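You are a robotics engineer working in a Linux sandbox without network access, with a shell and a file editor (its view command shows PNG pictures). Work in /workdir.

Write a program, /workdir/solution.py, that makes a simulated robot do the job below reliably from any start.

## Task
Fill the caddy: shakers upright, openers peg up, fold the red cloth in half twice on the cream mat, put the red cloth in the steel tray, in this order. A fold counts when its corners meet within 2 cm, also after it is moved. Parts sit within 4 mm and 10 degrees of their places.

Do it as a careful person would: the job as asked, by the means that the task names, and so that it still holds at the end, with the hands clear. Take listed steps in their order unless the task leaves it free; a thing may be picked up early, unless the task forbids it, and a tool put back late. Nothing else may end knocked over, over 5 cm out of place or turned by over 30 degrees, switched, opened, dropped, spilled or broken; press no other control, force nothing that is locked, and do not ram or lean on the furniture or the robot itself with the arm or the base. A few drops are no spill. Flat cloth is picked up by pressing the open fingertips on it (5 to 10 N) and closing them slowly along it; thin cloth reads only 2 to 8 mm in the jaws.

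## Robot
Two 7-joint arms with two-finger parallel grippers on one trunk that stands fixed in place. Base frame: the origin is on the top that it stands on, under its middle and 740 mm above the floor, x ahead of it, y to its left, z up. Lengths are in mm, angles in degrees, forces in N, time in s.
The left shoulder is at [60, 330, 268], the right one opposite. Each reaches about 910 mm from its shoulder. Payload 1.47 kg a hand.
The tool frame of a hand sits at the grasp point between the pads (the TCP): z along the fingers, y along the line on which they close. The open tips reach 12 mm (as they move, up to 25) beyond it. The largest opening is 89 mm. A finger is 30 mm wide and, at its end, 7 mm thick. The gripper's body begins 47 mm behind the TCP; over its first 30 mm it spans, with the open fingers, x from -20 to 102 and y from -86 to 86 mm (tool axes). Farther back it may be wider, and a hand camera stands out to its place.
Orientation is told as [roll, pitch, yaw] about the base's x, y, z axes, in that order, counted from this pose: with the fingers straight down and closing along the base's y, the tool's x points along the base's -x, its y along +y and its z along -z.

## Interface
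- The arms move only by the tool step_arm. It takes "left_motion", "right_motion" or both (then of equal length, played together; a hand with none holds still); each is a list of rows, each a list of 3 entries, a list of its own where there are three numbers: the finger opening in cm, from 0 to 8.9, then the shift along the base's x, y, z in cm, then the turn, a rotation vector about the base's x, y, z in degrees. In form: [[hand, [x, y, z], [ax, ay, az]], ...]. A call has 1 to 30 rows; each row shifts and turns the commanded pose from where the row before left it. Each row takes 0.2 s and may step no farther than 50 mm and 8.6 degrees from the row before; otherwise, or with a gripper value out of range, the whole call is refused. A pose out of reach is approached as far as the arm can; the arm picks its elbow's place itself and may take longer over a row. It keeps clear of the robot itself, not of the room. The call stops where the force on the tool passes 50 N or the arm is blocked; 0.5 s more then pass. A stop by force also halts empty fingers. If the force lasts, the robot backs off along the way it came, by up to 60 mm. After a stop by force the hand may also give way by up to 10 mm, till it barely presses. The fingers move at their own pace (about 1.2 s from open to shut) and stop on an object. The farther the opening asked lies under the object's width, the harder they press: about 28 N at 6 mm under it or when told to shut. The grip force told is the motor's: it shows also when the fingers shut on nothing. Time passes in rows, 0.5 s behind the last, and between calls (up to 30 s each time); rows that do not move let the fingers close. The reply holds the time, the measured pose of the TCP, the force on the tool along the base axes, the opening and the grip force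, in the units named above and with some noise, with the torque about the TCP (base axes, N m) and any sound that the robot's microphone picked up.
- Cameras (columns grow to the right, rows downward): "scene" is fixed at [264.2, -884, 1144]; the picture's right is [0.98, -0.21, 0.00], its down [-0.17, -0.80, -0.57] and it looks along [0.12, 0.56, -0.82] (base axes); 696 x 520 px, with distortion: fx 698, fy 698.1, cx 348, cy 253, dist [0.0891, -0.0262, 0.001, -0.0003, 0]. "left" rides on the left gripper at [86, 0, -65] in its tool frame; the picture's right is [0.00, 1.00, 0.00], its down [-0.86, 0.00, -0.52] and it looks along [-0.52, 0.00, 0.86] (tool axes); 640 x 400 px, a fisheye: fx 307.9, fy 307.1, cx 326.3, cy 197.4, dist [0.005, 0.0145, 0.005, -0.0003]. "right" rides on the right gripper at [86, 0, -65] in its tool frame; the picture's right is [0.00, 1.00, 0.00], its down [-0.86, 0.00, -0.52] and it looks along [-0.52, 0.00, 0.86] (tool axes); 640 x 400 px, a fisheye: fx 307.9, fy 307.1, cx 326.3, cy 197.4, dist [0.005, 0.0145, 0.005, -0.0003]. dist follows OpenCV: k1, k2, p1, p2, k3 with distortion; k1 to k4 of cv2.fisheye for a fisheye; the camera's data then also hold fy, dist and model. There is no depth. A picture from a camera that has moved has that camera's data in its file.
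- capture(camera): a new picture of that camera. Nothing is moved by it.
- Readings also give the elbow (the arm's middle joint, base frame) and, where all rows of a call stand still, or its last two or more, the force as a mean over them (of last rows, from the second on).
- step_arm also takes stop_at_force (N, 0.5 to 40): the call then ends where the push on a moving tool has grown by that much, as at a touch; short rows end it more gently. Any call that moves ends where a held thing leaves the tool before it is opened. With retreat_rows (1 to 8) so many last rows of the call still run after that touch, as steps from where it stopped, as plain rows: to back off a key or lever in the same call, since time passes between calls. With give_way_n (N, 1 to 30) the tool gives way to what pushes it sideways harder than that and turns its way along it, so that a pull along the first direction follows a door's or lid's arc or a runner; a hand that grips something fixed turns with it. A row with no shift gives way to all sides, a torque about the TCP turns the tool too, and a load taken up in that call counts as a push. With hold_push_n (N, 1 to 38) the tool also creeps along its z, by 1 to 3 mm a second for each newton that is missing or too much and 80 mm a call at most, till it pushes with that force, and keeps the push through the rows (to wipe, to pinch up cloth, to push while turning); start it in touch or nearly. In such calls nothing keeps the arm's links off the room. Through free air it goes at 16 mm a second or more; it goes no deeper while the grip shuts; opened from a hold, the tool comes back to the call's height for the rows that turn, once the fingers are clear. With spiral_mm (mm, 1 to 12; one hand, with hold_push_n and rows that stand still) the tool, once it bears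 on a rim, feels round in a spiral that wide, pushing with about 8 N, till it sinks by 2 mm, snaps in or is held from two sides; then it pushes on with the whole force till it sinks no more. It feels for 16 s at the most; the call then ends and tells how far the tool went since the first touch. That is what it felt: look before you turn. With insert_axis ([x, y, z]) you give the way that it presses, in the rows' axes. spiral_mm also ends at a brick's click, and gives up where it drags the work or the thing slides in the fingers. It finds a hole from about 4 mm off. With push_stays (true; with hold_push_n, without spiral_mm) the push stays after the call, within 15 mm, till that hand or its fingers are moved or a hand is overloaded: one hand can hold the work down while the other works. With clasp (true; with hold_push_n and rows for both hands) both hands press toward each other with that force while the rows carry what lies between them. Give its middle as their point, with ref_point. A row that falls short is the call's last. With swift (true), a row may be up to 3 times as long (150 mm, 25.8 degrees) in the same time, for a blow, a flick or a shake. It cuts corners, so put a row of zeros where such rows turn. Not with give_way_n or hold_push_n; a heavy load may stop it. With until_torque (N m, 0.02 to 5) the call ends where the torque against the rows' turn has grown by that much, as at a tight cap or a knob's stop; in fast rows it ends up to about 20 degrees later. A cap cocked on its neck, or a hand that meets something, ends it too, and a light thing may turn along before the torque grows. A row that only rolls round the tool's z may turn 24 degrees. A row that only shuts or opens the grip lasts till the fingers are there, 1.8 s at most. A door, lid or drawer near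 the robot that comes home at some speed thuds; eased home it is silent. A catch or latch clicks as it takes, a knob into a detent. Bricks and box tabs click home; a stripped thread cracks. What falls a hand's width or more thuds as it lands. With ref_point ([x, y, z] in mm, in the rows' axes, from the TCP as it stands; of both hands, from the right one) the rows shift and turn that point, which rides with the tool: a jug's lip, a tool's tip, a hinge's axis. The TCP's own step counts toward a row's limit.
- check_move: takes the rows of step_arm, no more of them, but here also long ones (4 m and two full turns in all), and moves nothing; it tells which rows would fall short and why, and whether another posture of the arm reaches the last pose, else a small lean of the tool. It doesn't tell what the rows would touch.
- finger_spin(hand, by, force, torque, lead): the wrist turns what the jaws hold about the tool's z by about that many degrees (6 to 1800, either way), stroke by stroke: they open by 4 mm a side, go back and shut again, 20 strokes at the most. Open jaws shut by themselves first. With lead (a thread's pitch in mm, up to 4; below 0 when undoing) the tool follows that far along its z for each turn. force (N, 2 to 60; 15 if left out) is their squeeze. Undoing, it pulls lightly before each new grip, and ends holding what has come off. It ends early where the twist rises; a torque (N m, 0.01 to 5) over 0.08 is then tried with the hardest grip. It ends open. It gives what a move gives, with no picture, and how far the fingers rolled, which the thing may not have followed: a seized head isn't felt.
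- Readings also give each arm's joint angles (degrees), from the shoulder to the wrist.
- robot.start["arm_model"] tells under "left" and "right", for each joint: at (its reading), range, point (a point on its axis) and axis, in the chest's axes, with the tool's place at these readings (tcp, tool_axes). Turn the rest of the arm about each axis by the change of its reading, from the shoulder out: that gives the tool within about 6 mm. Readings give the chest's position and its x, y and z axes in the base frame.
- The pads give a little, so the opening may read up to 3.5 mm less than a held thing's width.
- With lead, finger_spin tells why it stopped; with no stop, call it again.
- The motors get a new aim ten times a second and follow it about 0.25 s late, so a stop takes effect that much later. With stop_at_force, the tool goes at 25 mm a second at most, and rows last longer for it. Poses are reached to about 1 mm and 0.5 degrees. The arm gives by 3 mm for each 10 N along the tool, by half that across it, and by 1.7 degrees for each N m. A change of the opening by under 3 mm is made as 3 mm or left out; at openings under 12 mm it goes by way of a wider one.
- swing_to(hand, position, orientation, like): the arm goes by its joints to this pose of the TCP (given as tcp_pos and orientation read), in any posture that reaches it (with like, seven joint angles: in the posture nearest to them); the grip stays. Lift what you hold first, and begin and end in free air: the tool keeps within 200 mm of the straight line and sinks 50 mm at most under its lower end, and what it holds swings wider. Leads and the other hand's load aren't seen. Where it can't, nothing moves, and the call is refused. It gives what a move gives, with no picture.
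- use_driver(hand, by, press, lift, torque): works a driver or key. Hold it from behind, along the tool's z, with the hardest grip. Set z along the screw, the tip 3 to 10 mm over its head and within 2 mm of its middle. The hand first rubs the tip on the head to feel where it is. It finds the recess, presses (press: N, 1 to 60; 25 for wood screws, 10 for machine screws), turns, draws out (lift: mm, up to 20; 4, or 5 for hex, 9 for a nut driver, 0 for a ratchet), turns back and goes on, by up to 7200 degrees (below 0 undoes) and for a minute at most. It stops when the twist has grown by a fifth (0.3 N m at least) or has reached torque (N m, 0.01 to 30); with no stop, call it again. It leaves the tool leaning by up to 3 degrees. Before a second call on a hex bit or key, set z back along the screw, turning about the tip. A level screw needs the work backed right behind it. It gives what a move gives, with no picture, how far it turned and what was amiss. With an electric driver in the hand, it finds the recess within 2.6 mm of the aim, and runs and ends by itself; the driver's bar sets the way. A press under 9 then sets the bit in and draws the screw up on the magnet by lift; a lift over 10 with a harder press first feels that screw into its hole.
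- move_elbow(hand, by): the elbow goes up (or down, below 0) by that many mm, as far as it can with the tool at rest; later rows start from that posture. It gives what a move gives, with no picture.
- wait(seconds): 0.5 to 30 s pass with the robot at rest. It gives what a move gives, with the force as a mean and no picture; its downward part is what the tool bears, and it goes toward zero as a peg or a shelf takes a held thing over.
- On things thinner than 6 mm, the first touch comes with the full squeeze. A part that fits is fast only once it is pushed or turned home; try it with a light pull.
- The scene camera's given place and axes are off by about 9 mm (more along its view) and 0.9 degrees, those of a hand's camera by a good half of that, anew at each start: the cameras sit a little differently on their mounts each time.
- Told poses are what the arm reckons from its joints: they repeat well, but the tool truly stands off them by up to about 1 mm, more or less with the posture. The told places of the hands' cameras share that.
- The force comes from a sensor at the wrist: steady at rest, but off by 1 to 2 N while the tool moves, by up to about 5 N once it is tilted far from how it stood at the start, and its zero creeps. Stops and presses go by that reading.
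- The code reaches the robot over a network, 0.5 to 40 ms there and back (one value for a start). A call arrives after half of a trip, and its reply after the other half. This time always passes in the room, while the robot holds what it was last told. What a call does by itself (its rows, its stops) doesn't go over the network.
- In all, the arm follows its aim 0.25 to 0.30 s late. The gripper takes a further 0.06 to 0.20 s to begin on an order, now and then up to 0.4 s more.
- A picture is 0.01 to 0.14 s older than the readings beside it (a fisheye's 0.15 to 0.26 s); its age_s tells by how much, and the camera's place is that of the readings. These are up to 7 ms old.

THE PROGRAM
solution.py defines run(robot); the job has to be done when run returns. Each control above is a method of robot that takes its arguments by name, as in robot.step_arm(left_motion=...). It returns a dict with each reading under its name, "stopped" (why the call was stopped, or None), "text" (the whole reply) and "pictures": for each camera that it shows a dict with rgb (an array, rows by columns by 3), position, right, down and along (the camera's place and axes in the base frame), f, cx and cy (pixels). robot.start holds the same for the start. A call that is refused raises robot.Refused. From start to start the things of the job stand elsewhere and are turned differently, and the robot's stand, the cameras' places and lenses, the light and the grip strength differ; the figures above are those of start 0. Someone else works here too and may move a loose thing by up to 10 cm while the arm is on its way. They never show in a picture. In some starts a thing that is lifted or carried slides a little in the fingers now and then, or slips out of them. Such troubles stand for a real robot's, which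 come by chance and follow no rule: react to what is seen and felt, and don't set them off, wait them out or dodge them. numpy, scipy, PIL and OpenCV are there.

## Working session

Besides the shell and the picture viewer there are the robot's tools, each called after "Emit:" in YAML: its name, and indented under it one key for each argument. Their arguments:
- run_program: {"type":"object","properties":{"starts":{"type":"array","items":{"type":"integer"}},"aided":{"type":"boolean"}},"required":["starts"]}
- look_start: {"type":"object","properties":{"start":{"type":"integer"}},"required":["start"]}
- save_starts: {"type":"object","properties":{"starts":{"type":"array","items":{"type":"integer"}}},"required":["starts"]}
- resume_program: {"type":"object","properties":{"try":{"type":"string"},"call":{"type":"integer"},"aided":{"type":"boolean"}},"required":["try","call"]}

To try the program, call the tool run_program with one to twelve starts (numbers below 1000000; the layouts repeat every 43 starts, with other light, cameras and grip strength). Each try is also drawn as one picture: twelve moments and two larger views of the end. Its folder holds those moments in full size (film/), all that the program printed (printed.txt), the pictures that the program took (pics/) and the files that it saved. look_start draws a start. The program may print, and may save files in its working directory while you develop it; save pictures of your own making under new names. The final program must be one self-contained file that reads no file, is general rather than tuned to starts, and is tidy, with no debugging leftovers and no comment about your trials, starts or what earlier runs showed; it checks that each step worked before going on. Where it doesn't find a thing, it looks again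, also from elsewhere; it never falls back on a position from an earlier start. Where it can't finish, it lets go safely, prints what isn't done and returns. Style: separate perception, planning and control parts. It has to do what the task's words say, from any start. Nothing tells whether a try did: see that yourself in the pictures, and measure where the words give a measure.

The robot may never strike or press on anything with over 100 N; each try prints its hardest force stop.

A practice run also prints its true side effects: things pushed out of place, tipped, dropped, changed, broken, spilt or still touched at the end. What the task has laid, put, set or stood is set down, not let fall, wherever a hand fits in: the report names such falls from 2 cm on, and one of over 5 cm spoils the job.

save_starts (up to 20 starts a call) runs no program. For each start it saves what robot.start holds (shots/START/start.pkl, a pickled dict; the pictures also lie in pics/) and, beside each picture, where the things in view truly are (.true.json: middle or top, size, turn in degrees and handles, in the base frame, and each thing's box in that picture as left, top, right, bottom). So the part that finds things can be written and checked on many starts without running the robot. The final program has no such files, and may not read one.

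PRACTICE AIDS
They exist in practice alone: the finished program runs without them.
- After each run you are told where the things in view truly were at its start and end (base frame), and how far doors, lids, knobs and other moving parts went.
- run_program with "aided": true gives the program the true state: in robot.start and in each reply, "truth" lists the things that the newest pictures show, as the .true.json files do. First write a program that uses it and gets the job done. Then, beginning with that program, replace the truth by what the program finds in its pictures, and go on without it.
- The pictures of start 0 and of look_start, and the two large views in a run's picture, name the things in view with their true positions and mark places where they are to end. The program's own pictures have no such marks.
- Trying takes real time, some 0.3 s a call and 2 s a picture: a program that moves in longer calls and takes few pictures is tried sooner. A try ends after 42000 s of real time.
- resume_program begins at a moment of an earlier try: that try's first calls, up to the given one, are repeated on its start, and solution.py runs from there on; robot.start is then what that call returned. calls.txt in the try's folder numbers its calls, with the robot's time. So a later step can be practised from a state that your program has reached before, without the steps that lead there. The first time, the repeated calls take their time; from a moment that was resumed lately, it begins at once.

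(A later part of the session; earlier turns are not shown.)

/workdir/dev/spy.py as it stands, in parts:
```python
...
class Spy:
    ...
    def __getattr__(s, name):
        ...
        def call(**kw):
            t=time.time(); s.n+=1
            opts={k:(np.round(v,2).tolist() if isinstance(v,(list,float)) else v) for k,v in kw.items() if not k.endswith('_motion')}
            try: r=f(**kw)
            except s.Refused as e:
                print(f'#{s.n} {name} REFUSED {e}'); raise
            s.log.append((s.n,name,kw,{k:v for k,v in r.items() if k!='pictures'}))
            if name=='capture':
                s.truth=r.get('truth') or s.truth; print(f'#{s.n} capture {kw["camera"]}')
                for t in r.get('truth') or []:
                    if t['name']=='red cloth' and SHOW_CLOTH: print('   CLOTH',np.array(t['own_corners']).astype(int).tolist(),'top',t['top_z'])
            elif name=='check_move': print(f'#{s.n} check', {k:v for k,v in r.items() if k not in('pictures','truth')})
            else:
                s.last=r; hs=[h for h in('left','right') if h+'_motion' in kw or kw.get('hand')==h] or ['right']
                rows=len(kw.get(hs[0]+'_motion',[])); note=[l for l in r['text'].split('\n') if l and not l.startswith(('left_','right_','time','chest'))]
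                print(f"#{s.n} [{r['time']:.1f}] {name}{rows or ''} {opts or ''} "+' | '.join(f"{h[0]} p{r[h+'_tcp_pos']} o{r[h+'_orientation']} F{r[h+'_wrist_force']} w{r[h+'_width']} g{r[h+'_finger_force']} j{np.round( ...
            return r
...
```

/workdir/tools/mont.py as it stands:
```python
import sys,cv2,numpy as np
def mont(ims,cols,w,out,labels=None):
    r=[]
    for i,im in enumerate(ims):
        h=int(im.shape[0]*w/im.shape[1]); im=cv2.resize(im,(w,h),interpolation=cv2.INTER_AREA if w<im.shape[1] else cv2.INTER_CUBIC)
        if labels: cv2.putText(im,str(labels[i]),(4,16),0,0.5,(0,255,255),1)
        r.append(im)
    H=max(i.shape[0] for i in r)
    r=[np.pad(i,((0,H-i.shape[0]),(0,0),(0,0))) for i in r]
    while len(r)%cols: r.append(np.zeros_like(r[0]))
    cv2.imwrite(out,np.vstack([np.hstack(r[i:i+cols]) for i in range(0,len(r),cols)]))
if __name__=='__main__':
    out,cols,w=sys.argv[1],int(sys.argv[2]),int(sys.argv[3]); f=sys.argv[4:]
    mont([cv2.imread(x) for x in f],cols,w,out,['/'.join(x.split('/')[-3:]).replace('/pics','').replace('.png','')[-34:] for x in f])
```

```bash
cd /workdir; cut -c1-230 runs/011_start0/out.txt | head -120
```

```text
#1 [6.6] step_arm30  l p[280.3, 289.5, 329.6] o[-0.1, -0.3, 157.7] F[-0.2, 0.0, 0.0] w88.7 g0.0 j[-26, -56, 20, 139, 16, 95, -35] (16s) NOTE ["left joints allow a turn about the tool's z of: [270.0, -290.0]"]
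#2 [10.8] step_arm18  l p[280.0, 289.5, 329.9] o[-0.1, -0.2, -60.2] F[-0.1, -0.1, 0.0] w88.7 g0.1 j[-73, -78, 33, 135, 36, 116, 72] (12s) NOTE ["left joints allow a turn about the tool's z of: [360.0, -150.0]"]
#3 [16.7] step_arm26  r p[310.2, -250.4, 320.4] o[-0.1, 31.0, -179.9] F[1.1, 0.0, -0.1] w88.7 g0.2 j[14, -73, 9, 160, -1, 63, 19] (16s) NOTE ["right joints allow a turn about the tool's z of: [200.0, -270.0]"]
#4 [17.8] swing_to {'hand': 'right', 'position': [310.2, -250.4, 320.4], 'orientation': [-0.1, 31.0, -179.9], 'like': [29.51, -71.67, 0.0, 159.79, -16.22, 65.18, 32.84]} r p[310.6, -250.8, 320.2] o[-0.2, 30.9, -179.9] F[0.9, -0.4,
#5 capture right
#6 [21.5] step_arm15  r p[299.5, -209.4, 300.5] o[0.1, 30.9, 90.2] F[0.8, 0.2, 0.3] w88.7 g0.0 j[-10, -38, 43, 131, -3, 92, 114] (9s) NOTE ["right joints allow a turn about the tool's z of: [90.0, -320.0]"]
#7 [23.3] swing_to {'hand': 'right', 'position': [299.5, -209.4, 300.5], 'orientation': [0.1, 30.9, 90.2], 'like': [46.44, -25.05, 0.0, 130.25, -20.99, 97.79, 137.84]} r p[299.9, -209.9, 300.9] o[0.2, 30.9, 90.2] F[0.3, 0.0, 0.1] 
#8 capture right
#9 [27.6] step_arm13  r p[445.0, 98.2, 143.1] o[-0.1, 31.1, 90.0] F[0.4, 0.2, -0.1] w88.7 g0.1 j[52, 50, 6, 58, -22, 99, 149] (10s) NOTE ["right joints allow a turn about the tool's z of: [30.0, -340.0]"]
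#10 capture right
#11 [32.4] step_arm20  r p[417.6, 29.5, 284.4] o[0.1, 31.2, -134.8] F[1.0, -0.5, -0.2] w88.7 g0.2 j[39, -14, 6, 135, 3, 28, -2] (12s) NOTE ["right joints allow a turn about the tool's z of: [220.0, -220.0]"]
#12 capture right
#13 [34.6] step_arm8  r p[429.6, -5.2, 157.7] o[0.1, 15.7, -104.9] F[0.5, -0.4, -0.2] w88.7 g0.1 j[42, 2, -3, 131, 16, 35, -49] (5s) NOTE ["right joints allow a turn about the tool's z of: [220.0, -120.0]"]
#14 capture right
Room(mat=Placed(middle=array([427.94146642,  29.63211728,   4.        ]), angle=np.float64(0.3732410128714986)), wall=Placed(middle=array([795.93365824,  32.02935704,   0.        ]), angle=np.float64(0.3732410128714986)), tray=Pla
#15 [50.2] step_arm13  r p[161.0, -270.1, 164.5] o[0.1, -32.1, -130.0] F[-0.1, 0.2, 0.3] w60.0 g0.0 j[37, -41, 4, 162, -3, 91, -10] (43s) NOTE ["right joints allow a turn about the tool's z of: [170.0, -140.0]"]
#16 capture right
  seen salt shaker [ 157.1 -274.9    0. ] (array([ 154.5, -274.9,    0. ]), np.float64(0.0))
#17 [51.6] step_arm3  r p[157.8, -271.0, 107.6] o[-0.3, -31.9, -129.8] F[-0.3, -0.2, 0.3] w60.0 g0.1 j[37, -35, 4, 169, -3, 78, -9] (4s) NOTE ["right joints allow a turn about the tool's z of: [180.0, -140.0]"]
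#18 [54.3] step_arm11 {'stop_at_force': 9.0} r p[158.1, -270.5, 61.7] o[-0.3, -31.8, -129.8] F[-0.5, 0.3, 0.0] w60.0 g0.0 j[36, -25, 5, 172, -3, 64, -8] (7s) NOTE ["right joints allow a turn about the tool's z of: [40.0, -10.0]"]
#19 [56.2] step_arm1  r p[157.5, -269.9, 61.5] o[0.0, -32.2, -130.0] F[-0.2, 0.1, 0.4] w35.9 g27.2 j[36, -24, 5, 172, -3, 65, -7] (8s) NOTE ["right joints allow a turn about the tool's z of: [40.0, -10.0]"]
#20 [58.8] step_arm10  r p[258.6, -344.0, 105.5] o[-0.2, -32.0, -175.9] F[-0.4, -0.2, -1.1] w35.9 g27.4 j[12, -14, -14, 153, -5, 73, -1] (12s) NOTE ["right joints allow a turn about the tool's z of: [180.0, -180.0]"]
#21 capture right
  caddy [ 351.4 -336.5   32. ] 3.9 share 0.75 shift [-1.5 -0.   0. ]
#22 [60.0] step_arm2  r p[256.9, -342.3, 98.9] o[0.3, -32.0, -176.2] F[-0.7, 0.0, -0.5] w35.9 g27.3 j[13, -13, -13, 154, -5, 71, 0] (5s) NOTE ["right joints allow a turn about the tool's z of: [180.0, -180.0]"]
#23 [63.2] step_arm13 {'stop_at_force': 4.0} r p[257.7, -343.0, 67.8] o[-0.3, -31.9, -175.9] F[-0.5, 0.3, 0.8] w35.9 g27.0 j[12, -8, -14, 155, -4, 64, -2] (12s) STOP stopped in row 13 (right hand): the force on the tool changed by
  inserted 0 [ 0.6 -0.1  0.3]
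#24 [63.9] step_arm1  r p[257.5, -343.1, 68.6] o[-0.3, -31.9, -175.9] F[-0.5, -0.1, -0.5] w35.9 g26.9 j[12, -8, -14, 155, -5, 64, -2] (4s) NOTE ["right joints allow a turn about the tool's z of: [180.0, -170.0]"]
#25 [65.1] step_arm1  r p[257.5, -343.1, 68.5] o[-0.3, -31.9, -175.9] F[-0.6, 0.1, 0.3] w44.8 g0.0 j[12, -8, -14, 155, -5, 64, -2] (3s) NOTE ["right joints allow a turn about the tool's z of: [180.0, -170.0]"]
#26 [66.7] step_arm5  r p[270.8, -342.2, 165.9] o[-0.3, -31.7, -175.9] F[0.1, -0.8, -0.1] w44.8 g0.0 j[12, -19, -12, 146, -5, 84, 0] (4s) NOTE ["right joints allow a turn about the tool's z of: [180.0, -250.0]"]
#27 [70.5] step_arm10  r p[164.6, -161.8, 164.4] o[0.2, -12.2, -130.0] F[-0.3, -0.1, -0.1] w52.8 g0.1 j[42, -44, 13, 162, 10, 74, -2] (10s) NOTE ["right joints allow a turn about the tool's z of: [170.0, -250.0]"]
#28 [71.5] swing_to {'hand': 'right', 'position': [164.6, -161.8, 164.4], 'orientation': [0.2, -12.2, -130.0], 'like': [56.57, -43.39, 0.0, 161.81, 1.43, 73.52, 6.02]} r p[164.8, -161.7, 164.5] o[0.2, -12.2, -130.1] F[0.0, -0.2, -
#29 capture right
  seen mint shaker [ 163.2 -163.     0. ] (array([ 161.8, -162.3,    0. ]), np.float64(0.0))
#30 [72.8] step_arm3  r p[163.0, -161.0, 108.8] o[0.0, -12.0, -130.0] F[0.0, 0.2, -0.2] w52.8 g0.0 j[55, -37, 2, 168, 3, 61, 5] (3s) NOTE ["right joints allow a turn about the tool's z of: [230.0, -250.0]"]
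#31 [75.4] step_arm10 {'stop_at_force': 9.0} r p[163.5, -160.8, 64.3] o[0.0, -11.9, -130.0] F[-0.5, 0.1, -0.3] w52.8 g0.1 j[55, -28, 3, 172, 4, 48, 4] (7s) NOTE ["right joints allow a turn about the tool's z of: [200.0, -230.0]"]
#32 [77.5] step_arm1  r p[163.5, -160.8, 64.3] o[0.0, -11.9, -130.0] F[-0.5, -0.1, -0.2] w28.9 g27.1 j[55, -28, 3, 172, 4, 48, 5] (7s) NOTE ["right joints allow a turn about the tool's z of: [200.0, -230.0]"]
#33 [81.1] step_arm15  r p[350.4, -336.5, 107.9] o[0.2, -12.2, -176.0] F[-0.3, 0.2, -0.3] w28.9 g27.6 j[24, -16, -25, 152, -9, 55, 3] (16s) NOTE ["right joints allow a turn about the tool's z of: [180.0, -220.0]"]
#34 capture right
  caddy [ 351.6 -337.1   32. ] 3.8 share 0.95 shift [ 0.2 -0.6  0. ]
#35 [82.3] step_arm2  r p[350.3, -337.5, 100.6] o[-0.3, -12.1, -175.9] F[0.2, -0.1, -0.2] w28.9 g26.8 j[24, -14, -25, 152, -8, 54, 2] (4s) NOTE ["right joints allow a turn about the tool's z of: [180.0, -220.0]"]
#36 [85.5] step_arm13 {'stop_at_force': 4.0} r p[352.0, -336.8, 70.1] o[0.3, -11.8, -176.1] F[-0.3, 0.2, 0.6] w28.9 g27.2 j[24, -9, -25, 154, -7, 46, 1] (15s) STOP stopped in row 13 (right hand): the force on the tool changed by a
  inserted 2 [ 1.   0.3 -0.2]
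#37 [86.3] step_arm1  r p[352.0, -336.8, 70.8] o[0.3, -11.7, -176.0] F[-0.2, 0.2, -0.7] w28.9 g27.3 j[24, -9, -25, 154, -7, 47, 1] (3s) NOTE ["right joints allow a turn about the tool's z of: [180.0, -180.0]"]
#38 [87.5] step_arm1  r p[352.0, -336.8, 70.8] o[0.3, -11.7, -176.0] F[-0.2, 0.2, -0.5] w37.6 g0.0 j[24, -9, -25, 154, -7, 47, 1] (3s) NOTE ["right joints allow a turn about the tool's z of: [180.0, -180.0]"]
#39 [89.0] step_arm5  r p[356.1, -336.1, 165.0] o[0.2, -11.7, -176.5] F[-0.1, 0.0, 0.0] w37.6 g0.1 j[23, -22, -22, 146, -9, 66, 4] (4s) NOTE ["right joints allow a turn about the tool's z of: [180.0, -240.0]"]
#40 [92.1] step_arm6  r p[291.0, -251.6, 165.3] o[-0.2, 0.0, -170.1] F[0.5, 0.3, -0.4] w69.5 g0.1 j[28, -45, -9, 164, -7, 61, 15] (7s) NOTE ["right joints allow a turn about the tool's z of: [210.0, -250.0]"]
#41 capture right
  seen spice shaker [ 290.5 -251.8    0. ] (array([ 289.7, -251.4,    0. ]), np.float64(0.0))
#42 [93.6] step_arm3  r p[288.8, -251.6, 107.3] o[0.3, -0.4, -169.6] F[0.1, 0.1, -0.2] w69.5 g0.1 j[28, -38, -11, 170, -9, 48, 15] (4s) NOTE ["right joints allow a turn about the tool's z of: [210.0, -230.0]"]
#43 [96.2] step_arm10 {'stop_at_force': 9.0} r p[290.2, -251.9, 62.2] o[0.0, 0.1, -170.1] F[0.2, 0.0, -0.3] w69.5 g0.1 j[28, -27, -12, 174, -10, 34, 15] (7s) NOTE ["right joints allow a turn about the tool's z of: [190.0, -230.0]"
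#44 [98.1] step_arm1  r p[290.1, -251.9, 62.2] o[0.0, 0.1, -170.1] F[0.2, -0.2, -0.3] w45.2 g27.2 j[28, -27, -12, 174, -10, 34, 15] (6s) NOTE ["right joints allow a turn about the tool's z of: [190.0, -230.0]"]
#45 [100.5] step_arm9  r p[450.3, -331.3, 106.0] o[-0.3, 0.1, -176.2] F[-0.4, 0.0, -0.8] w45.2 g27.4 j[23, -4, -23, 144, -2, 40, -3] (11s) NOTE ["right joints allow a turn about the tool's z of: [170.0, -170.0]"]
#46 capture right
  caddy [ 351.6 -337.1   32. ] 3.8 share 0.0 shift [0. 0. 0.]
#47 [101.6] step_arm2  r p[449.6, -329.5, 99.3] o[0.2, 0.0, -176.2] F[0.2, -0.3, -0.5] w45.2 g27.4 j[23, -3, -23, 144, -2, 39, -2] (4s) NOTE ["right joints allow a turn about the tool's z of: [170.0, -170.0]"]
#48 [104.8] step_arm13 {'stop_at_force': 4.0} r p[450.3, -330.9, 68.3] o[0.2, 0.0, -176.2] F[0.0, -0.3, 0.5] w45.2 g27.2 j[23, 2, -23, 145, 1, 33, -5] (13s) STOP stopped in row 13 (right hand): the force on the tool changed by as 
  inserted 4 [ 0.5 -0.3  0.1]
#49 [105.6] step_arm1  r p[450.0, -330.9, 69.2] o[0.2, 0.0, -176.1] F[0.1, 0.2, -0.7] w45.2 g27.3 j[23, 2, -23, 145, 1, 33, -5] (4s) NOTE ["right joints allow a turn about the tool's z of: [180.0, -170.0]"]
#50 [106.8] step_arm1  r p[450.0, -331.1, 69.2] o[-0.3, 0.1, -176.2] F[-0.1, 0.3, 0.0] w55.3 g0.0 j[23, 2, -23, 145, 2, 33, -6] (3s) NOTE ["right joints allow a turn about the tool's z of: [180.0, -170.0]"]
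#51 [108.5] step_arm5  r p[450.1, -331.1, 165.2] o[0.2, 0.0, -176.2] F[0.2, -0.2, 0.0] w55.3 g0.1 j[22, -11, -21, 139, -6, 52, 0] (4s) NOTE ["right joints allow a turn about the tool's z of: [180.0, -220.0]"]
#52 [112.1] step_arm8  r p[413.2, -174.9, 165.2] o[0.5, -25.3, -170.1] F[-0.7, -0.6, -0.6] w34.4 g0.0 j[31, 8, -10, 116, 6, 81, 8] (9s) NOTE ["right joints allow a turn about the tool's z of: [170.0, -180.0]"]
#53 [113.6] swing_to {'hand': 'right', 'position': [413.2, -174.9, 165.2], 'orientation': [0.5, -25.3, -170.1], 'like': [-3.09, 8.72, 25.0, 116.65, 1.58, 79.91, 11.83]} r p[413.1, -175.1, 164.5] o[0.5, -25.3, -170.1] F[-0.3, 0.1, 
#54 capture right
  seen opener [ 362.6 -184.4   10. ] (array([ 360.7, -183.6,   10. ]), np.float64(-1.9))
#55 [115.1] step_arm4  r p[411.4, -176.0, 55.9] o[0.0, -25.3, -171.6] F[-0.2, -0.1, -0.2] w34.4 g0.0 j[0, 20, 21, 123, -1, 63, 14] (4s) NOTE ["right joints allow a turn about the tool's z of: [170.0, -230.0]"]
#56 [117.0] step_arm7 {'stop_at_force': 9.0} r p[411.9, -176.4, 30.8] o[0.2, -24.7, -172.2] F[0.0, 0.1, 0.1] w34.4 g0.0 j[1, 22, 20, 124, -2, 59, 16] (4s) NOTE ["right joints allow a turn about the tool's z of: [170.0, -230.0]"]
#57 [118.8] step_arm1  r p[411.9, -176.4, 30.9] o[0.2, -24.7, -172.2] F[0.0, 0.0, 0.1] w18.1 g17.0 j[1, 22, 20, 124, -2, 59, 16] (6s) NOTE ["right joints allow a turn about the tool's z of: [170.0, -230.0]"]
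#58 [124.8] step_arm27  r p[306.4, -359.8, 96.5] o[0.1, 65.1, -75.9] F[0.4, -0.7, 0.2] w18.1 g16.7 j[-33, 15, -6, 138, 34, 88, -165] (24s) NOTE ["right joints allow a turn about the tool's z of: [360.0, -10.0]"]
#59 capture right
  caddy [ 353.6 -337.3   32. ] 4.0 share 0.91 shift [ 2.1 -0.5  0. ]
#60 [125.9] step_arm2  r p[308.5, -361.0, 88.7] o[0.2, 65.1, -76.3] F[0.7, -0.8, 0.0] w18.1 g16.8 j[-33, 17, -6, 137, 34, 87, -166] (4s) NOTE ["right joints allow a turn about the tool's z of: [360.0, -10.0]"]
#61 [129.2] step_arm13 {'stop_at_force': 4.0} r p[309.0, -361.2, 56.3] o[-0.3, 64.6, -76.3] F[0.7, -0.8, 0.8] w18.1 g16.6 j[-33, 22, -5, 136, 35, 83, -168] (12s) STOP stopped in row 13 (right hand): the force on the tool changed b
  inserted 1 [ 0.3 -0.3 -1.5]
#62 [129.9] step_arm1  r p[308.6, -361.1, 57.7] o[-0.3, 64.6, -76.3] F[0.8, -0.7, 0.0] w18.1 g16.6 j[-33, 22, -5, 136, 35, 83, -168] (3s) NOTE ["right joints allow a turn about the tool's z of: [360.0, -10.0]"]
#63 [131.1] step_arm1  r p[308.6, -361.1, 57.7] o[-0.3, 64.6, -76.3] F[0.7, -0.6, 0.1] w29.3 g0.1 j[-33, 22, -5, 136, 35, 83, -168] (3s) NOTE ["right joints allow a turn about the tool's z of: [360.0, -10.0]"]
#64 [132.9] step_arm6  r p[314.3, -382.9, 164.5] o[-0.3, 64.5, -76.4] F[0.6, -0.5, -0.1] w29.3 g0.1 j[-35, 8, -7, 133, 31, 98, -160] (5s) NOTE ["right joints allow a turn about the tool's z of: [330.0, -10.0]"]
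#65 [138.4] step_arm21  r p[380.8, -247.5, 165.3] o[0.1, -24.7, 179.9] F[-0.5, 0.3, -0.1] w34.4 g0.0 j[-10, -2, 22, 129, 5, 78, 9] (12s) NOTE ["right joints allow a turn about the tool's z of: [160.0, -180.0]"]
#66 [139.6] swing_to {'hand': 'right', 'position': [380.8, -247.5, 165.3], 'orientation': [0.1, -24.7, 179.9], 'like': [11.16, -1.89, 0.0, 128.52, 4.8, 78.01, 9.14]} r p[381.0, -247.8, 165.1] o[0.1, -24.7, 179.9] F[-0.6, 0.0, 0.1]
#67 capture right
  seen opener [ 329.2 -247.2   10. ] (array([ 327.9, -250.2,   10. ]), np.float64(2.8))
#68 [141.2] step_arm4  r p[379.3, -247.0, 55.6] o[0.0, -25.3, -177.4] F[0.0, 0.1, -0.3] w34.4 g0.2 j[12, 10, 0, 134, 5, 60, 6] (3s) NOTE ["right joints allow a turn about the tool's z of: [170.0, -180.0]"]
#69 [142.9] step_arm6 {'stop_at_force': 9.0} r p[379.1, -247.6, 31.0] o[0.1, -24.7, -176.9] F[-0.4, -0.2, -0.2] w34.4 g0.1 j[12, 14, 0, 136, 4, 55, 6] (5s) NOTE ["right joints allow a turn about the tool's z of: [170.0, -190.0]"]
#70 [144.8] step_arm1  r p[379.1, -247.6, 31.0] o[0.1, -24.6, -176.9] F[-0.5, -0.3, -0.1] w18.1 g17.0 j[12, 14, 0, 136, 4, 55, 6] (5s) NOTE ["right joints allow a turn about the tool's z of: [170.0, -190.0]"]
#71 [150.7] step_arm26  r p[402.7, -354.5, 95.1] o[-0.4, 64.9, -76.3] F[0.3, -0.4, 0.3] w18.1 g17.1 j[-22, 26, -10, 122, 42, 92, -160] (22s) NOTE ["right joints allow a turn about the tool's z of: [350.0, -20.0]"]
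#72 capture right
  caddy [ 354.3 -338.3   32. ] 4.0 share 0.82 shift [ 0.6 -1.   0. ]
#73 [151.8] step_arm2  r p[403.6, -356.1, 88.9] o[-0.4, 64.9, -76.3] F[0.1, -0.5, 0.1] w18.1 g16.7 j[-22, 27, -10, 121, 42, 92, -160] (4s) NOTE ["right joints allow a turn about the tool's z of: [350.0, -20.0]"]
#74 [155.1] step_arm13 {'stop_at_force': 4.0} r p[402.6, -354.6, 56.3] o[0.1, 65.3, -75.9] F[0.4, -0.7, 0.9] w18.1 g17.1 j[-23, 32, -9, 120, 43, 89, -163] (13s) STOP stopped in row 13 (right hand): the force on the tool changed by
  inserted 3 [-0.6  0.7 -1.1]
#75 [155.8] step_arm1  r p[402.5, -354.6, 57.2] o[0.2, 65.3, -75.8] F[0.3, -0.6, -0.3] w18.1 g16.9 j[-23, 32, -9, 120, 43, 89, -163] (3s) NOTE ["right joints allow a turn about the tool's z of: [360.0, -10.0]"]
#76 [157.0] step_arm1  r p[402.5, -354.6, 57.2] o[0.2, 65.3, -75.8] F[0.3, -0.8, -0.2] w29.3 g0.0 j[-23, 32, -9, 120, 43, 89, -163] (5s) NOTE ["right joints allow a turn about the tool's z of: [360.0, -10.0]"]
#77 [158.7] step_arm6  r p[407.5, -376.7, 165.2] o[0.1, 65.1, -76.0] F[0.4, -0.6, 0.1] w29.3 g0.0 j[-25, 20, -10, 118, 40, 101, -154] (5s) NOTE ["right joints allow a turn about the tool's z of: [360.0, -20.0]"]
#78 [161.1] step_arm8  r p[375.6, -372.7, 192.4] o[0.3, 31.0, -59.8] F[0.1, -0.4, -0.3] w29.3 g0.0 j[-16, -8, -5, 132, 18, 81, -148] (6s) NOTE ["right joints allow a turn about the tool's z of: [320.0, -20.0]"]
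#79 capture right
Done caddy 161.1
#80 [164.0] swing_to {'hand': 'right', 'position': [290.0, -660.0, 720.0], 'orientation': [50, 0, 168]} r p[289.6, -660.0, 719.8] o[50.0, -0.1, 168.0] F[0.4, 0.1, -0.2] w29.3 g0.1 j[-36, -5, 9, 56, -49, 105, -39] (8s)
#81 [164.8] step_arm1  r p[290.4, -660.3, 719.9] o[49.9, -0.1, 168.0] F[-0.3, 0.3, -0.1] w29.3 g0.1 j[-36, -5, 9, 56, -49, 105, -39] (2s) NOTE ["right joints allow a turn about the tool's z of: [210.0, -130.0]"]
#82 capture scene
#83 [165.6] swing_to {'hand': 'right', 'position': [290.0, -660.0, 720.0], 'orientation': [50, 0, 168]} r p[290.3, -660.3, 719.8] o[49.9, -0.1, 168.0] F[-0.3, 0.2, 0.0] w29.3 g0.0 j[-36, -5, 9, 56, -49, 105, -39] (2s)
#84 [167.1] step_arm1  r p[290.3, -660.3, 719.7] o[49.9, -0.1, 168.0] F[-0.3, 0.2, -0.1] w88.7 g0.0 j[-36, -5, 9, 56, -49, 105, -39] (5s) NOTE ["right joints allow a turn about the tool's z of: [210.0, -130.0]"]
#85 capture scene
#86 swing_to REFUSED it found no way there; nothing moved
Traceback (most recent call last):
  File "solution.py", line 955, in _call
    self.state = getattr(self.robot, control)(**arguments)
                 ~~~~~~~~~~~~~~~~~~~~~~~~~~~~^^^^^^^^^^^^^
  File "solution.py", line 1279, in call
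    try: r=f(**kw)
           ~^^^^^^
Refused: it found no way there; nothing moved

The above exception was the direct cause of the following exception:

Traceback (most recent call last):
```

View /workdir/runs/011_start20/film.png

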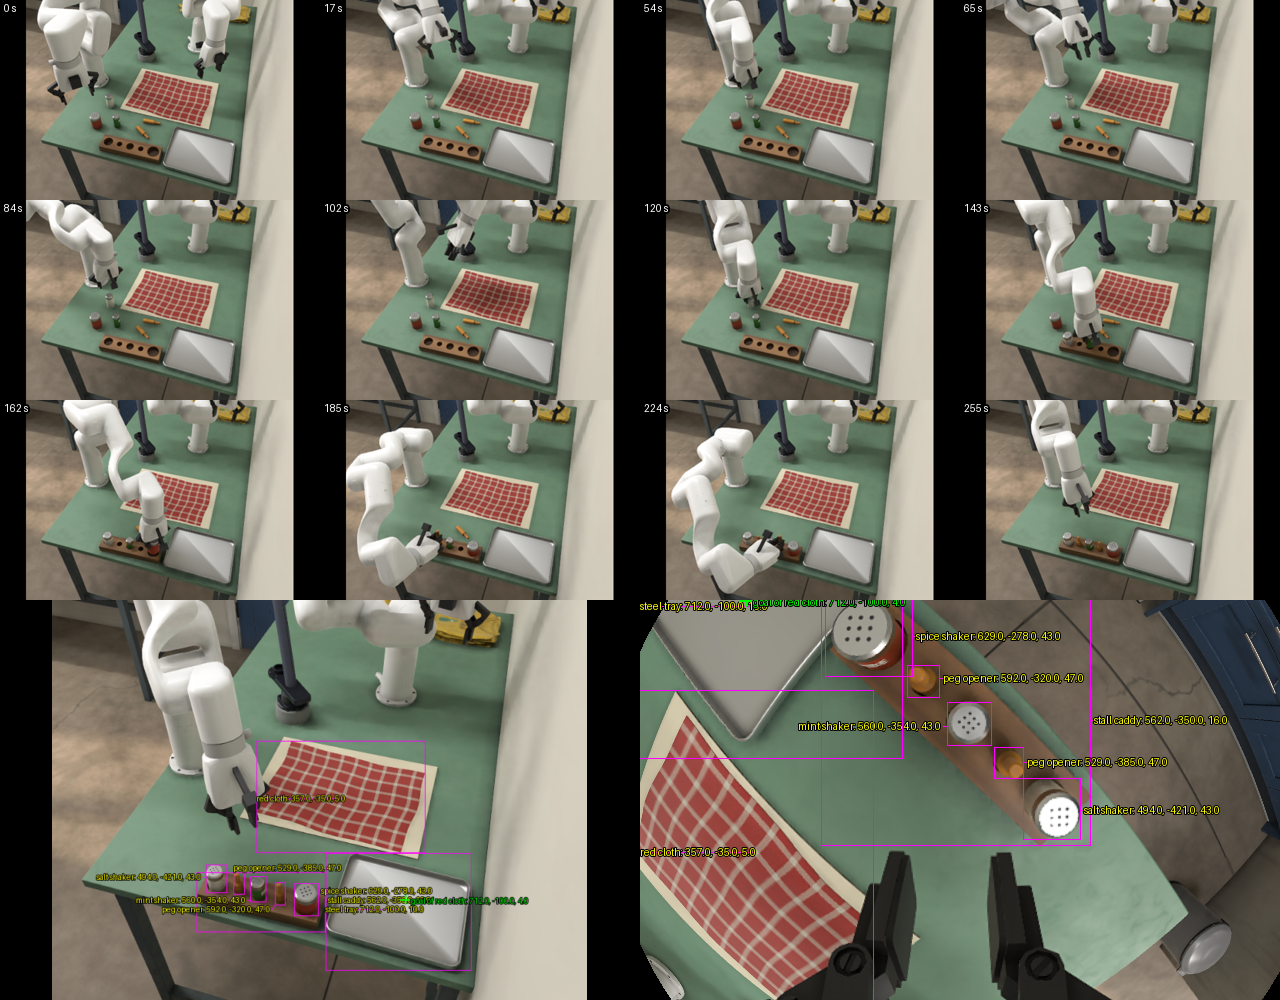

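```bash
cd /workdir; sed -i "s/not l.startswith(('left_','right_','time','chest'))/not l.startswith(('left_','right_','time','chest','left joints','right joints'))/" dev/spy.py; f(){ sed 's/ NOTE \["right joints[^]]*\]"\]//; s/"right joints allow[^"]*"//; s/ j\[[^]]*\]//' $1 | cut -c1-330; }; f runs/011_start4/out.txt | grep -n -B9 -A12 '! rim 4' ; f runs/011_start4/out.txt | grep seen; echo; f runs/011_start5/out.txt | grep -e seen -e caddy -e inserted| cut -c1-150; echo;  f runs/011_start20/out.txt | grep -B3 -A3 -e '^!' | cut -c1-400;  f runs/011_start20/out.txt | grep -e seen -e ' caddy' -e inserted| cut -c1-150
```

```text
51-  seen spice shaker [ 289.8 -360.5    0. ] (array([ 288.9, -362.1,    0. ]), np.float64(0.0))
52-#44 [94.6] step_arm3  r p[289.1, -362.7, 107.8] o[-0.3, -0.5, -179.8] F[-0.1, 0.3, -0.1] w69.5 g0.1 (3s)
53-#45 [97.4] step_arm11 {'stop_at_force': 9.0} r p[288.8, -361.6, 62.5] o[0.0, 0.0, -179.8] F[-0.2, 0.1, 0.0] w69.5 g0.0 (7s)
54-#46 [99.2] step_arm1  r p[289.2, -361.5, 62.9] o[0.3, 0.5, -179.8] F[-0.4, 0.1, 0.1] w45.6 g19.8 (7s)
55-#47 [102.0] step_arm11  r p[552.7, -316.9, 106.6] o[-0.2, -0.4, -177.4] F[-0.1, 0.3, -0.7] w45.6 g19.2 (11s)
56-#48 capture right
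57-  caddy [ 485.3 -378.4   32. ] 42.7 share 0.63 shift [5.6 5.1 0. ]
58-#49 [103.2] step_arm2  r p[557.8, -311.9, 100.2] o[0.1, 0.1, -177.3] F[-0.4, 0.0, -0.7] w45.6 g19.3 (4s)
59-#50 [104.8] step_arm13 {'stop_at_force': 4.0} r p[558.9, -312.1, 95.0] o[0.2, 0.1, -177.3] F[-0.6, 0.2, 0.6] w45.6 g20.1 (5s) STOP stopped in row 5 (right hand): the force on the tool changed by as much as was asked; the commanded pose now lies on the row's line, as far along as the tool got NOTE [, "stopped in row 5 (right hand
60:! rim 4 [ 0.8 -0.2 26.1]
61-#51 [121.9] step_arm2 {'hold_push_n': 9.0, 'spiral_mm': 5.0, 'insert_axis': [0.0, 0.0, -1.0]} r p[560.9, -317.4, 93.9] o[-0.6, 0.8, -177.2] F[0.3, 2.4, 6.7] w45.6 g19.4 (73s) NOTE [, 'the right tool went since the first touch: [1.8, -5.5, -0.9]']
62-  inserted 4 [ 2.8 -5.5 25. ]
63-! The spice shaker is tried again: it does not go into its hole
64-#52 [122.8] step_arm2  r p[557.3, -319.2, 159.2] o[0.0, 0.0, -177.2] F[-0.7, -0.1, -0.9] w45.6 g19.7 (4s)
65-#53 [126.0] step_arm12  r p[310.5, -249.7, 321.1] o[-0.1, 31.0, -179.9] F[0.2, -0.5, -0.7] w45.6 g19.4 (10s)
66-#54 [127.0] swing_to {'hand': 'right', 'position': [310.5, -249.7, 321.1], 'orientation': [-0.1, 31.0, -179.9], 'like': [29.7, -71.63, 0.0, 159.78, -16.31, 65.2, 33.06]} r p[310.5, -249.9, 321.0] o[-0.1, 31.0, -179.9] F[-0.2, -0.7, -0.9] w45.6 g19.5 (4s)
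67-#55 capture right
68-#56 [130.7] step_arm15  r p[299.3, -209.4, 299.7] o[0.2, 30.9, 90.4] F[0.2, -1.3, 0.1] w45.6 g19.3 (12s)
69-#57 [132.5] swing_to {'hand': 'right', 'position': [299.3, -209.4, 299.7], 'orientation': [0.2, 30.9, 90.4], 'like': [46.51, -24.99, 0.0, 130.24, -20.95, 97.77, 137.92]} r p[298.9, -209.3, 299.6] o[0.3, 31.0, 90.4] F[0.3, -1.2, -0.2] w45.6 g19.1 (6s)
70-#58 capture right
71-#59 [143.3] step_arm21  r p[781.7, -568.6, 164.4] o[0.0, 14.8, 160.1] F[-0.3, -0.1, -0.4] w69.9 g0.0 (37s) NOTE [, 'heard: thud']
72-#60 capture right
  seen salt shaker [ 401.5 -335.1    0. ] (array([ 402.8, -335.4,    0. ]), np.float64(0.0))
  seen mint shaker [ 522.1 -204.5    0. ] (array([ 525.2, -204.6,    0. ]), np.float64(0.0))
  seen spice shaker [ 289.8 -360.5    0. ] (array([ 288.9, -362.1,    0. ]), np.float64(0.0))
  seen spice shaker [ 784.2 -569.     0. ] None
  seen spice shaker [ 777.1 -570.6    0. ] None
  seen spice shaker [ 785.3 -568.5    0. ] None
  seen spice shaker [ 784.6 -570.5    0. ] None
  seen spice shaker [ 784.9 -570.4    0. ] None
  seen spice shaker [ 783.6 -574.     0. ] None

  seen salt shaker [ 133.8 -248.     0. ] (array([ 132.5, -248.3,    0. ]), np.float64(0.0))
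  caddy [ 280.5 -394.9   32. ] -0.5 share 0.9 shift [ 0.2 -0.2  0. ]
  inserted 0 [ 0.7 -0.1 -0.2]
  seen mint shaker [ 315.  -306.6    0. ] (array([ 314.8, -306.6,    0. ]), np.float64(0.0))
  caddy [ 280.4 -394.5   32. ] -0.4 share 0.84 shift [-0.1  0.4  0. ]
  inserted 2 [0.5 0.4 0.2]
  seen spice shaker [ 378.  -290.3    0. ] None
  seen spice shaker [ 378.4 -290.5    0. ] None
  seen spice shaker [ 378.  -290.3    0. ] None
  seen spice shaker [ 378.  -290.2    0. ] None
  seen spice shaker [ 378.1 -290.5    0. ] None
  seen spice shaker [ 378.3 -290.3    0. ] None
  seen spice shaker [ 378.2 -290.5    0. ] None

#21 [57.5] step_arm10 {'stop_at_force': 9.0} r p[276.0, -330.4, 63.7] o[0.1, -11.7, 179.7] F[0.2, -0.1, 0.2] w60.0 g0.0 (7s)
#22 [59.3] step_arm1  r p[276.0, -330.4, 63.7] o[0.1, -11.7, 179.6] F[0.1, 0.1, 0.4] w36.1 g22.3 (7s)
#23 [60.7] step_arm14  r p[277.9, -330.5, 156.7] o[-0.1, -11.7, 179.7] F[0.4, -0.1, -0.3] w29.6 g0.0 (5s) STOP stopped in row 5 (right hand): the held thing left the tool; the commanded pose is now the measured one NOTE [, 'stopped in row 5 (right hand): the held thing left the tool; the commanded pose is now the measured one']
! The salt shaker is tried again: a move was stopped: stopped in row 5 (right hand): the held thing left the tool; the commanded pose is now the measured one
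#24 [61.4] step_arm1  r p[277.6, -330.5, 165.3] o[-0.1, -11.7, 179.7] F[0.0, 0.0, -0.1] w29.6 g0.0 (2s)
#25 [63.8] step_arm9  r p[310.1, -250.4, 319.8] o[-0.1, 31.0, 179.8] F[0.0, -0.1, 0.1] w29.6 g0.0 (7s)
#26 [64.9] swing_to {'hand': 'right', 'position': [310.1, -250.4, 319.8], 'orientation': [-0.1, 31.0, 179.8], 'like': [29.6, -71.66, 0.0, 159.82, -16.28, 65.15, 32.95]} r p[310.0, -250.8, 319.8] o[-0.2, 30.9, 179.8] F[-0.2, -0.3, 0.2] w29.6 g0.0 (3s)
--
#35 [89.2] step_arm11 {'stop_at_force': 9.0} r p[276.2, -330.5, 62.3] o[0.0, -12.0, 180.0] F[0.1, -0.3, 0.3] w60.4 g0.0 (7s)
#36 [91.1] step_arm1  r p[276.1, -330.5, 62.2] o[0.0, -12.0, 180.0] F[0.0, -0.3, 0.5] w35.3 g20.2 (7s)
#37 [92.7] step_arm14  r p[332.1, -346.0, 156.5] o[0.1, -12.1, 179.4] F[0.0, 0.2, -0.1] w29.3 g0.2 (7s) STOP stopped in row 6 (right hand): the held thing left the tool; the commanded pose is now the measured one NOTE [, 'stopped in row 6 (right hand): the held thing left the tool; the commanded pose is now the measured one']
! The salt shaker is tried again: a move was stopped: stopped in row 6 (right hand): the held thing left the tool; the commanded pose is now the measured one
#38 [93.5] step_arm1  r p[331.9, -345.8, 165.5] o[0.1, -12.0, 179.4] F[0.1, 0.0, -0.1] w29.3 g0.1 (2s)
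#39 [95.9] step_arm9  r p[309.9, -250.2, 318.8] o[-0.1, 31.1, 180.0] F[-0.1, -0.2, 0.0] w29.3 g0.2 (6s)
#40 [97.0] swing_to {'hand': 'right', 'position': [309.9, -250.2, 318.8], 'orientation': [-0.1, 31.1, 180.0], 'like': [29.6, -71.66, 0.0, 159.82, -16.28, 65.15, 32.95]} r p[310.0, -250.3, 318.9] o[-0.2, 31.1, 180.0] F[-0.2, -0.5, 0.1] w29.3 g0.1 (3s)
--
  caddy [ 560.7 -346.9   32. ] 47.1 share 0.0 shift [0. 0. 0.]
#112 [224.8] step_arm2  r p[599.7, -333.1, 86.5] o[-0.7, 69.9, -63.5] F[-0.1, 0.0, -0.3] w17.9 g18.5 (5s)
#113 [226.2] step_arm13 {'stop_at_force': 4.0} r p[599.7, -332.7, 83.4] o[-0.7, 69.9, -63.4] F[-0.4, -0.2, 0.0] w17.9 g18.8 (6s) STOP stopped in row 4 (right hand): the force on the tool changed by as much as was asked; the commanded pose now lies on the row's line, as far along as the tool got NOTE [, "stopped in row 4 (right h
! rim 3 [-0.2  0.1 27.6]
#114 [244.7] step_arm2 {'hold_push_n': 9.0, 'spiral_mm': 5.0, 'insert_axis': [0.0, 0.0, -1.0]} r p[602.0, -339.3, 58.5] o[2.1, 70.4, -61.1] F[1.2, 2.1, 8.4] w17.9 g18.0 (93s) NOTE [, 'the right tool went since the first touch: [2.0, -6.3, -0.3]']
  inserted 3 [ 2.1 -6.5  2.7]
#115 [245.4] step_arm1  r p[601.5, -339.5, 58.6] o[1.7, 70.2, -61.6] F[1.3, 1.5, 6.3] w17.9 g18.7 (3s)
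  seen salt shaker [ 272.7 -330.3    0. ] (array([ 273.3, -330.3,    0. ]), np.float64(0.0))
  seen salt shaker [ 272.9 -329.8    0. ] (array([ 273.8, -330. ,    0. ]), np.float64(0.0))
  seen salt shaker [ 272.9 -329.5    0. ] (array([ 273.9, -328.7,    0. ]), np.float64(0.0))
  caddy [ 561.  -346.9   32. ] 47.0 share 0.99 shift [-0.4  0.3  0. ]
  inserted 0 [0.7 0.  0.1]
  seen mint shaker [ 406.2 -348.6    0. ] (array([ 407.9, -349.2,    0. ]), np.float64(0.0))
  caddy [ 561.2 -346.8   32. ] 47.1 share 0.87 shift [0.2 0.1 0. ]
  inserted 2 [ 0.3 -0.2 -0.1]
  seen spice shaker [ 361.8 -427.4    0. ] (array([ 362.9, -430.1,    0. ]), np.float64(0.0))
  caddy [ 560.1 -348.2   32. ] 47.1 share 0.81 shift [-1.1 -1.3  0. ]
  inserted 4 [ 0.2  0.4 -0.2]
  seen opener [ 440.6 -233.    10. ] (array([ 440.3, -231.8,   10. ]), np.float64(-0.8))
  caddy [ 560.7 -346.9   32. ] 47.1 share 0.61 shift [0.6 1.3 0. ]
  inserted 1 [ 0.  -0.2  1.8]
  seen opener [ 461.6 -271.9   10. ] (array([ 461.1, -273.2,   10. ]), np.float64(1.7))
  seen opener [ 460.  -244.5   10. ] (array([ 460. , -243.4,   10. ]), np.float64(-1.1))
  caddy [ 560.7 -346.9   32. ] 47.1 share 0.0 shift [0. 0. 0.]
  inserted 3 [ 2.1 -6.5  2.7]
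Done caddy 255.0
```

```bash
cd /workdir; ls runs/011_start4/pics runs/011_start5/pics | grep png | tr '\n' ' '; python3 - <<'E'
import cv2
a=[cv2.imread(f'/workdir/runs/011_start0/pics/{n}_scene.png') for n in('082','085')]
cv2.imwrite('/workdir/view/m1.png',cv2.hconcat(a))
E
```

```text
000_left.png 000_right.png 000_scene.png 007_right.png 011_right.png 014_right.png 018_right.png 021_right.png 024_right.png 030_right.png 039_right.png 045_right.png 054_right.png 060_right.png 069_right.png 073_right.png 076_right.png 079_right.png 083_right.png 086_right.png 089_right.png 093_right.png 096_right.png 099_right.png 103_right.png 105_right.png 109_right.png 112_right.png 115_right.png 118_right.png 121_right.png 124_right.png 000_left.png 000_right.png 000_scene.png 007_right.png 011_right.png 014_right.png 018_right.png 021_right.png 025_right.png 031_right.png 041_right.png 048_right.png 057_right.png 061_right.png 065_right.png 069_right.png 074_right.png 077_right.png 081_right.png 085_right.png 089_right.png 093_right.png 097_right.png 101_right.png 105_right.png 109_right.png 113_right.png 117_right.png 121_right.png 125_right.png 129_right.png [ WARN:0@0.021] global loadsave.cpp:275 findDecoder imread_('/workdir/runs/011_start0/pics/082_scene.png'): can't open/read file: check file path/integrity
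[ WARN:0@0.022] global loadsave.cpp:275 findDecoder imread_('/workdir/runs/011_start0/pics/085_scene.png'): can't open/read file: check file path/integrity
Traceback (most recent call last):
  File "<stdin>", line 3, in <module>
cv2.error: OpenCV(4.12.0) /io/opencv/modules/imgcodecs/src/loadsave.cpp:1146: error: (-215:Assertion failed) !_img.empty() in function 'imwrite'
```

View /workdir/view/m1.png

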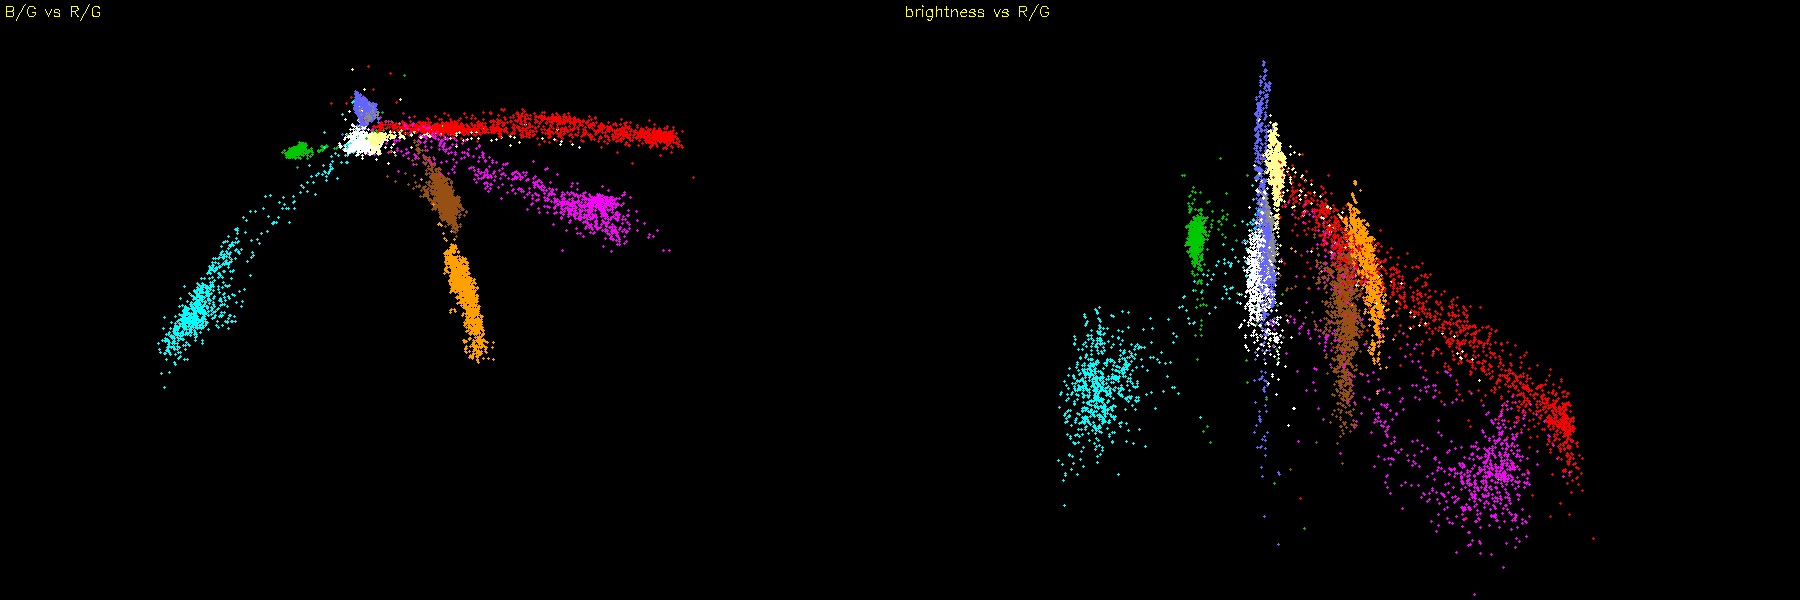

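```bash
cd /workdir; ls runs/011_start0/pics/*scene.png; python3 - <<'E'
import cv2,glob
a=[cv2.imread(f) for f in sorted(glob.glob('/workdir/runs/011_start0/pics/*_scene.png'))[-2:]]
cv2.imwrite('/workdir/view/grip1.png',cv2.hconcat(a))
E
p(){ ls runs/011_start$1/pics/*_right.png | sed -n "$(( $2 + 1 ))p"; }
python3 tools/mont.py view/m2.png 3 640 $(p 0 11) $(p 4 11) $(p 5 10) $(p 20 21) $(p 0 13) $(p 0 12); ls runs/011_start20/pics/*_right.png | wc -l
```

```text
runs/011_start0/pics/000_scene.png
runs/011_start0/pics/102_scene.png
runs/011_start0/pics/105_scene.png
24
```

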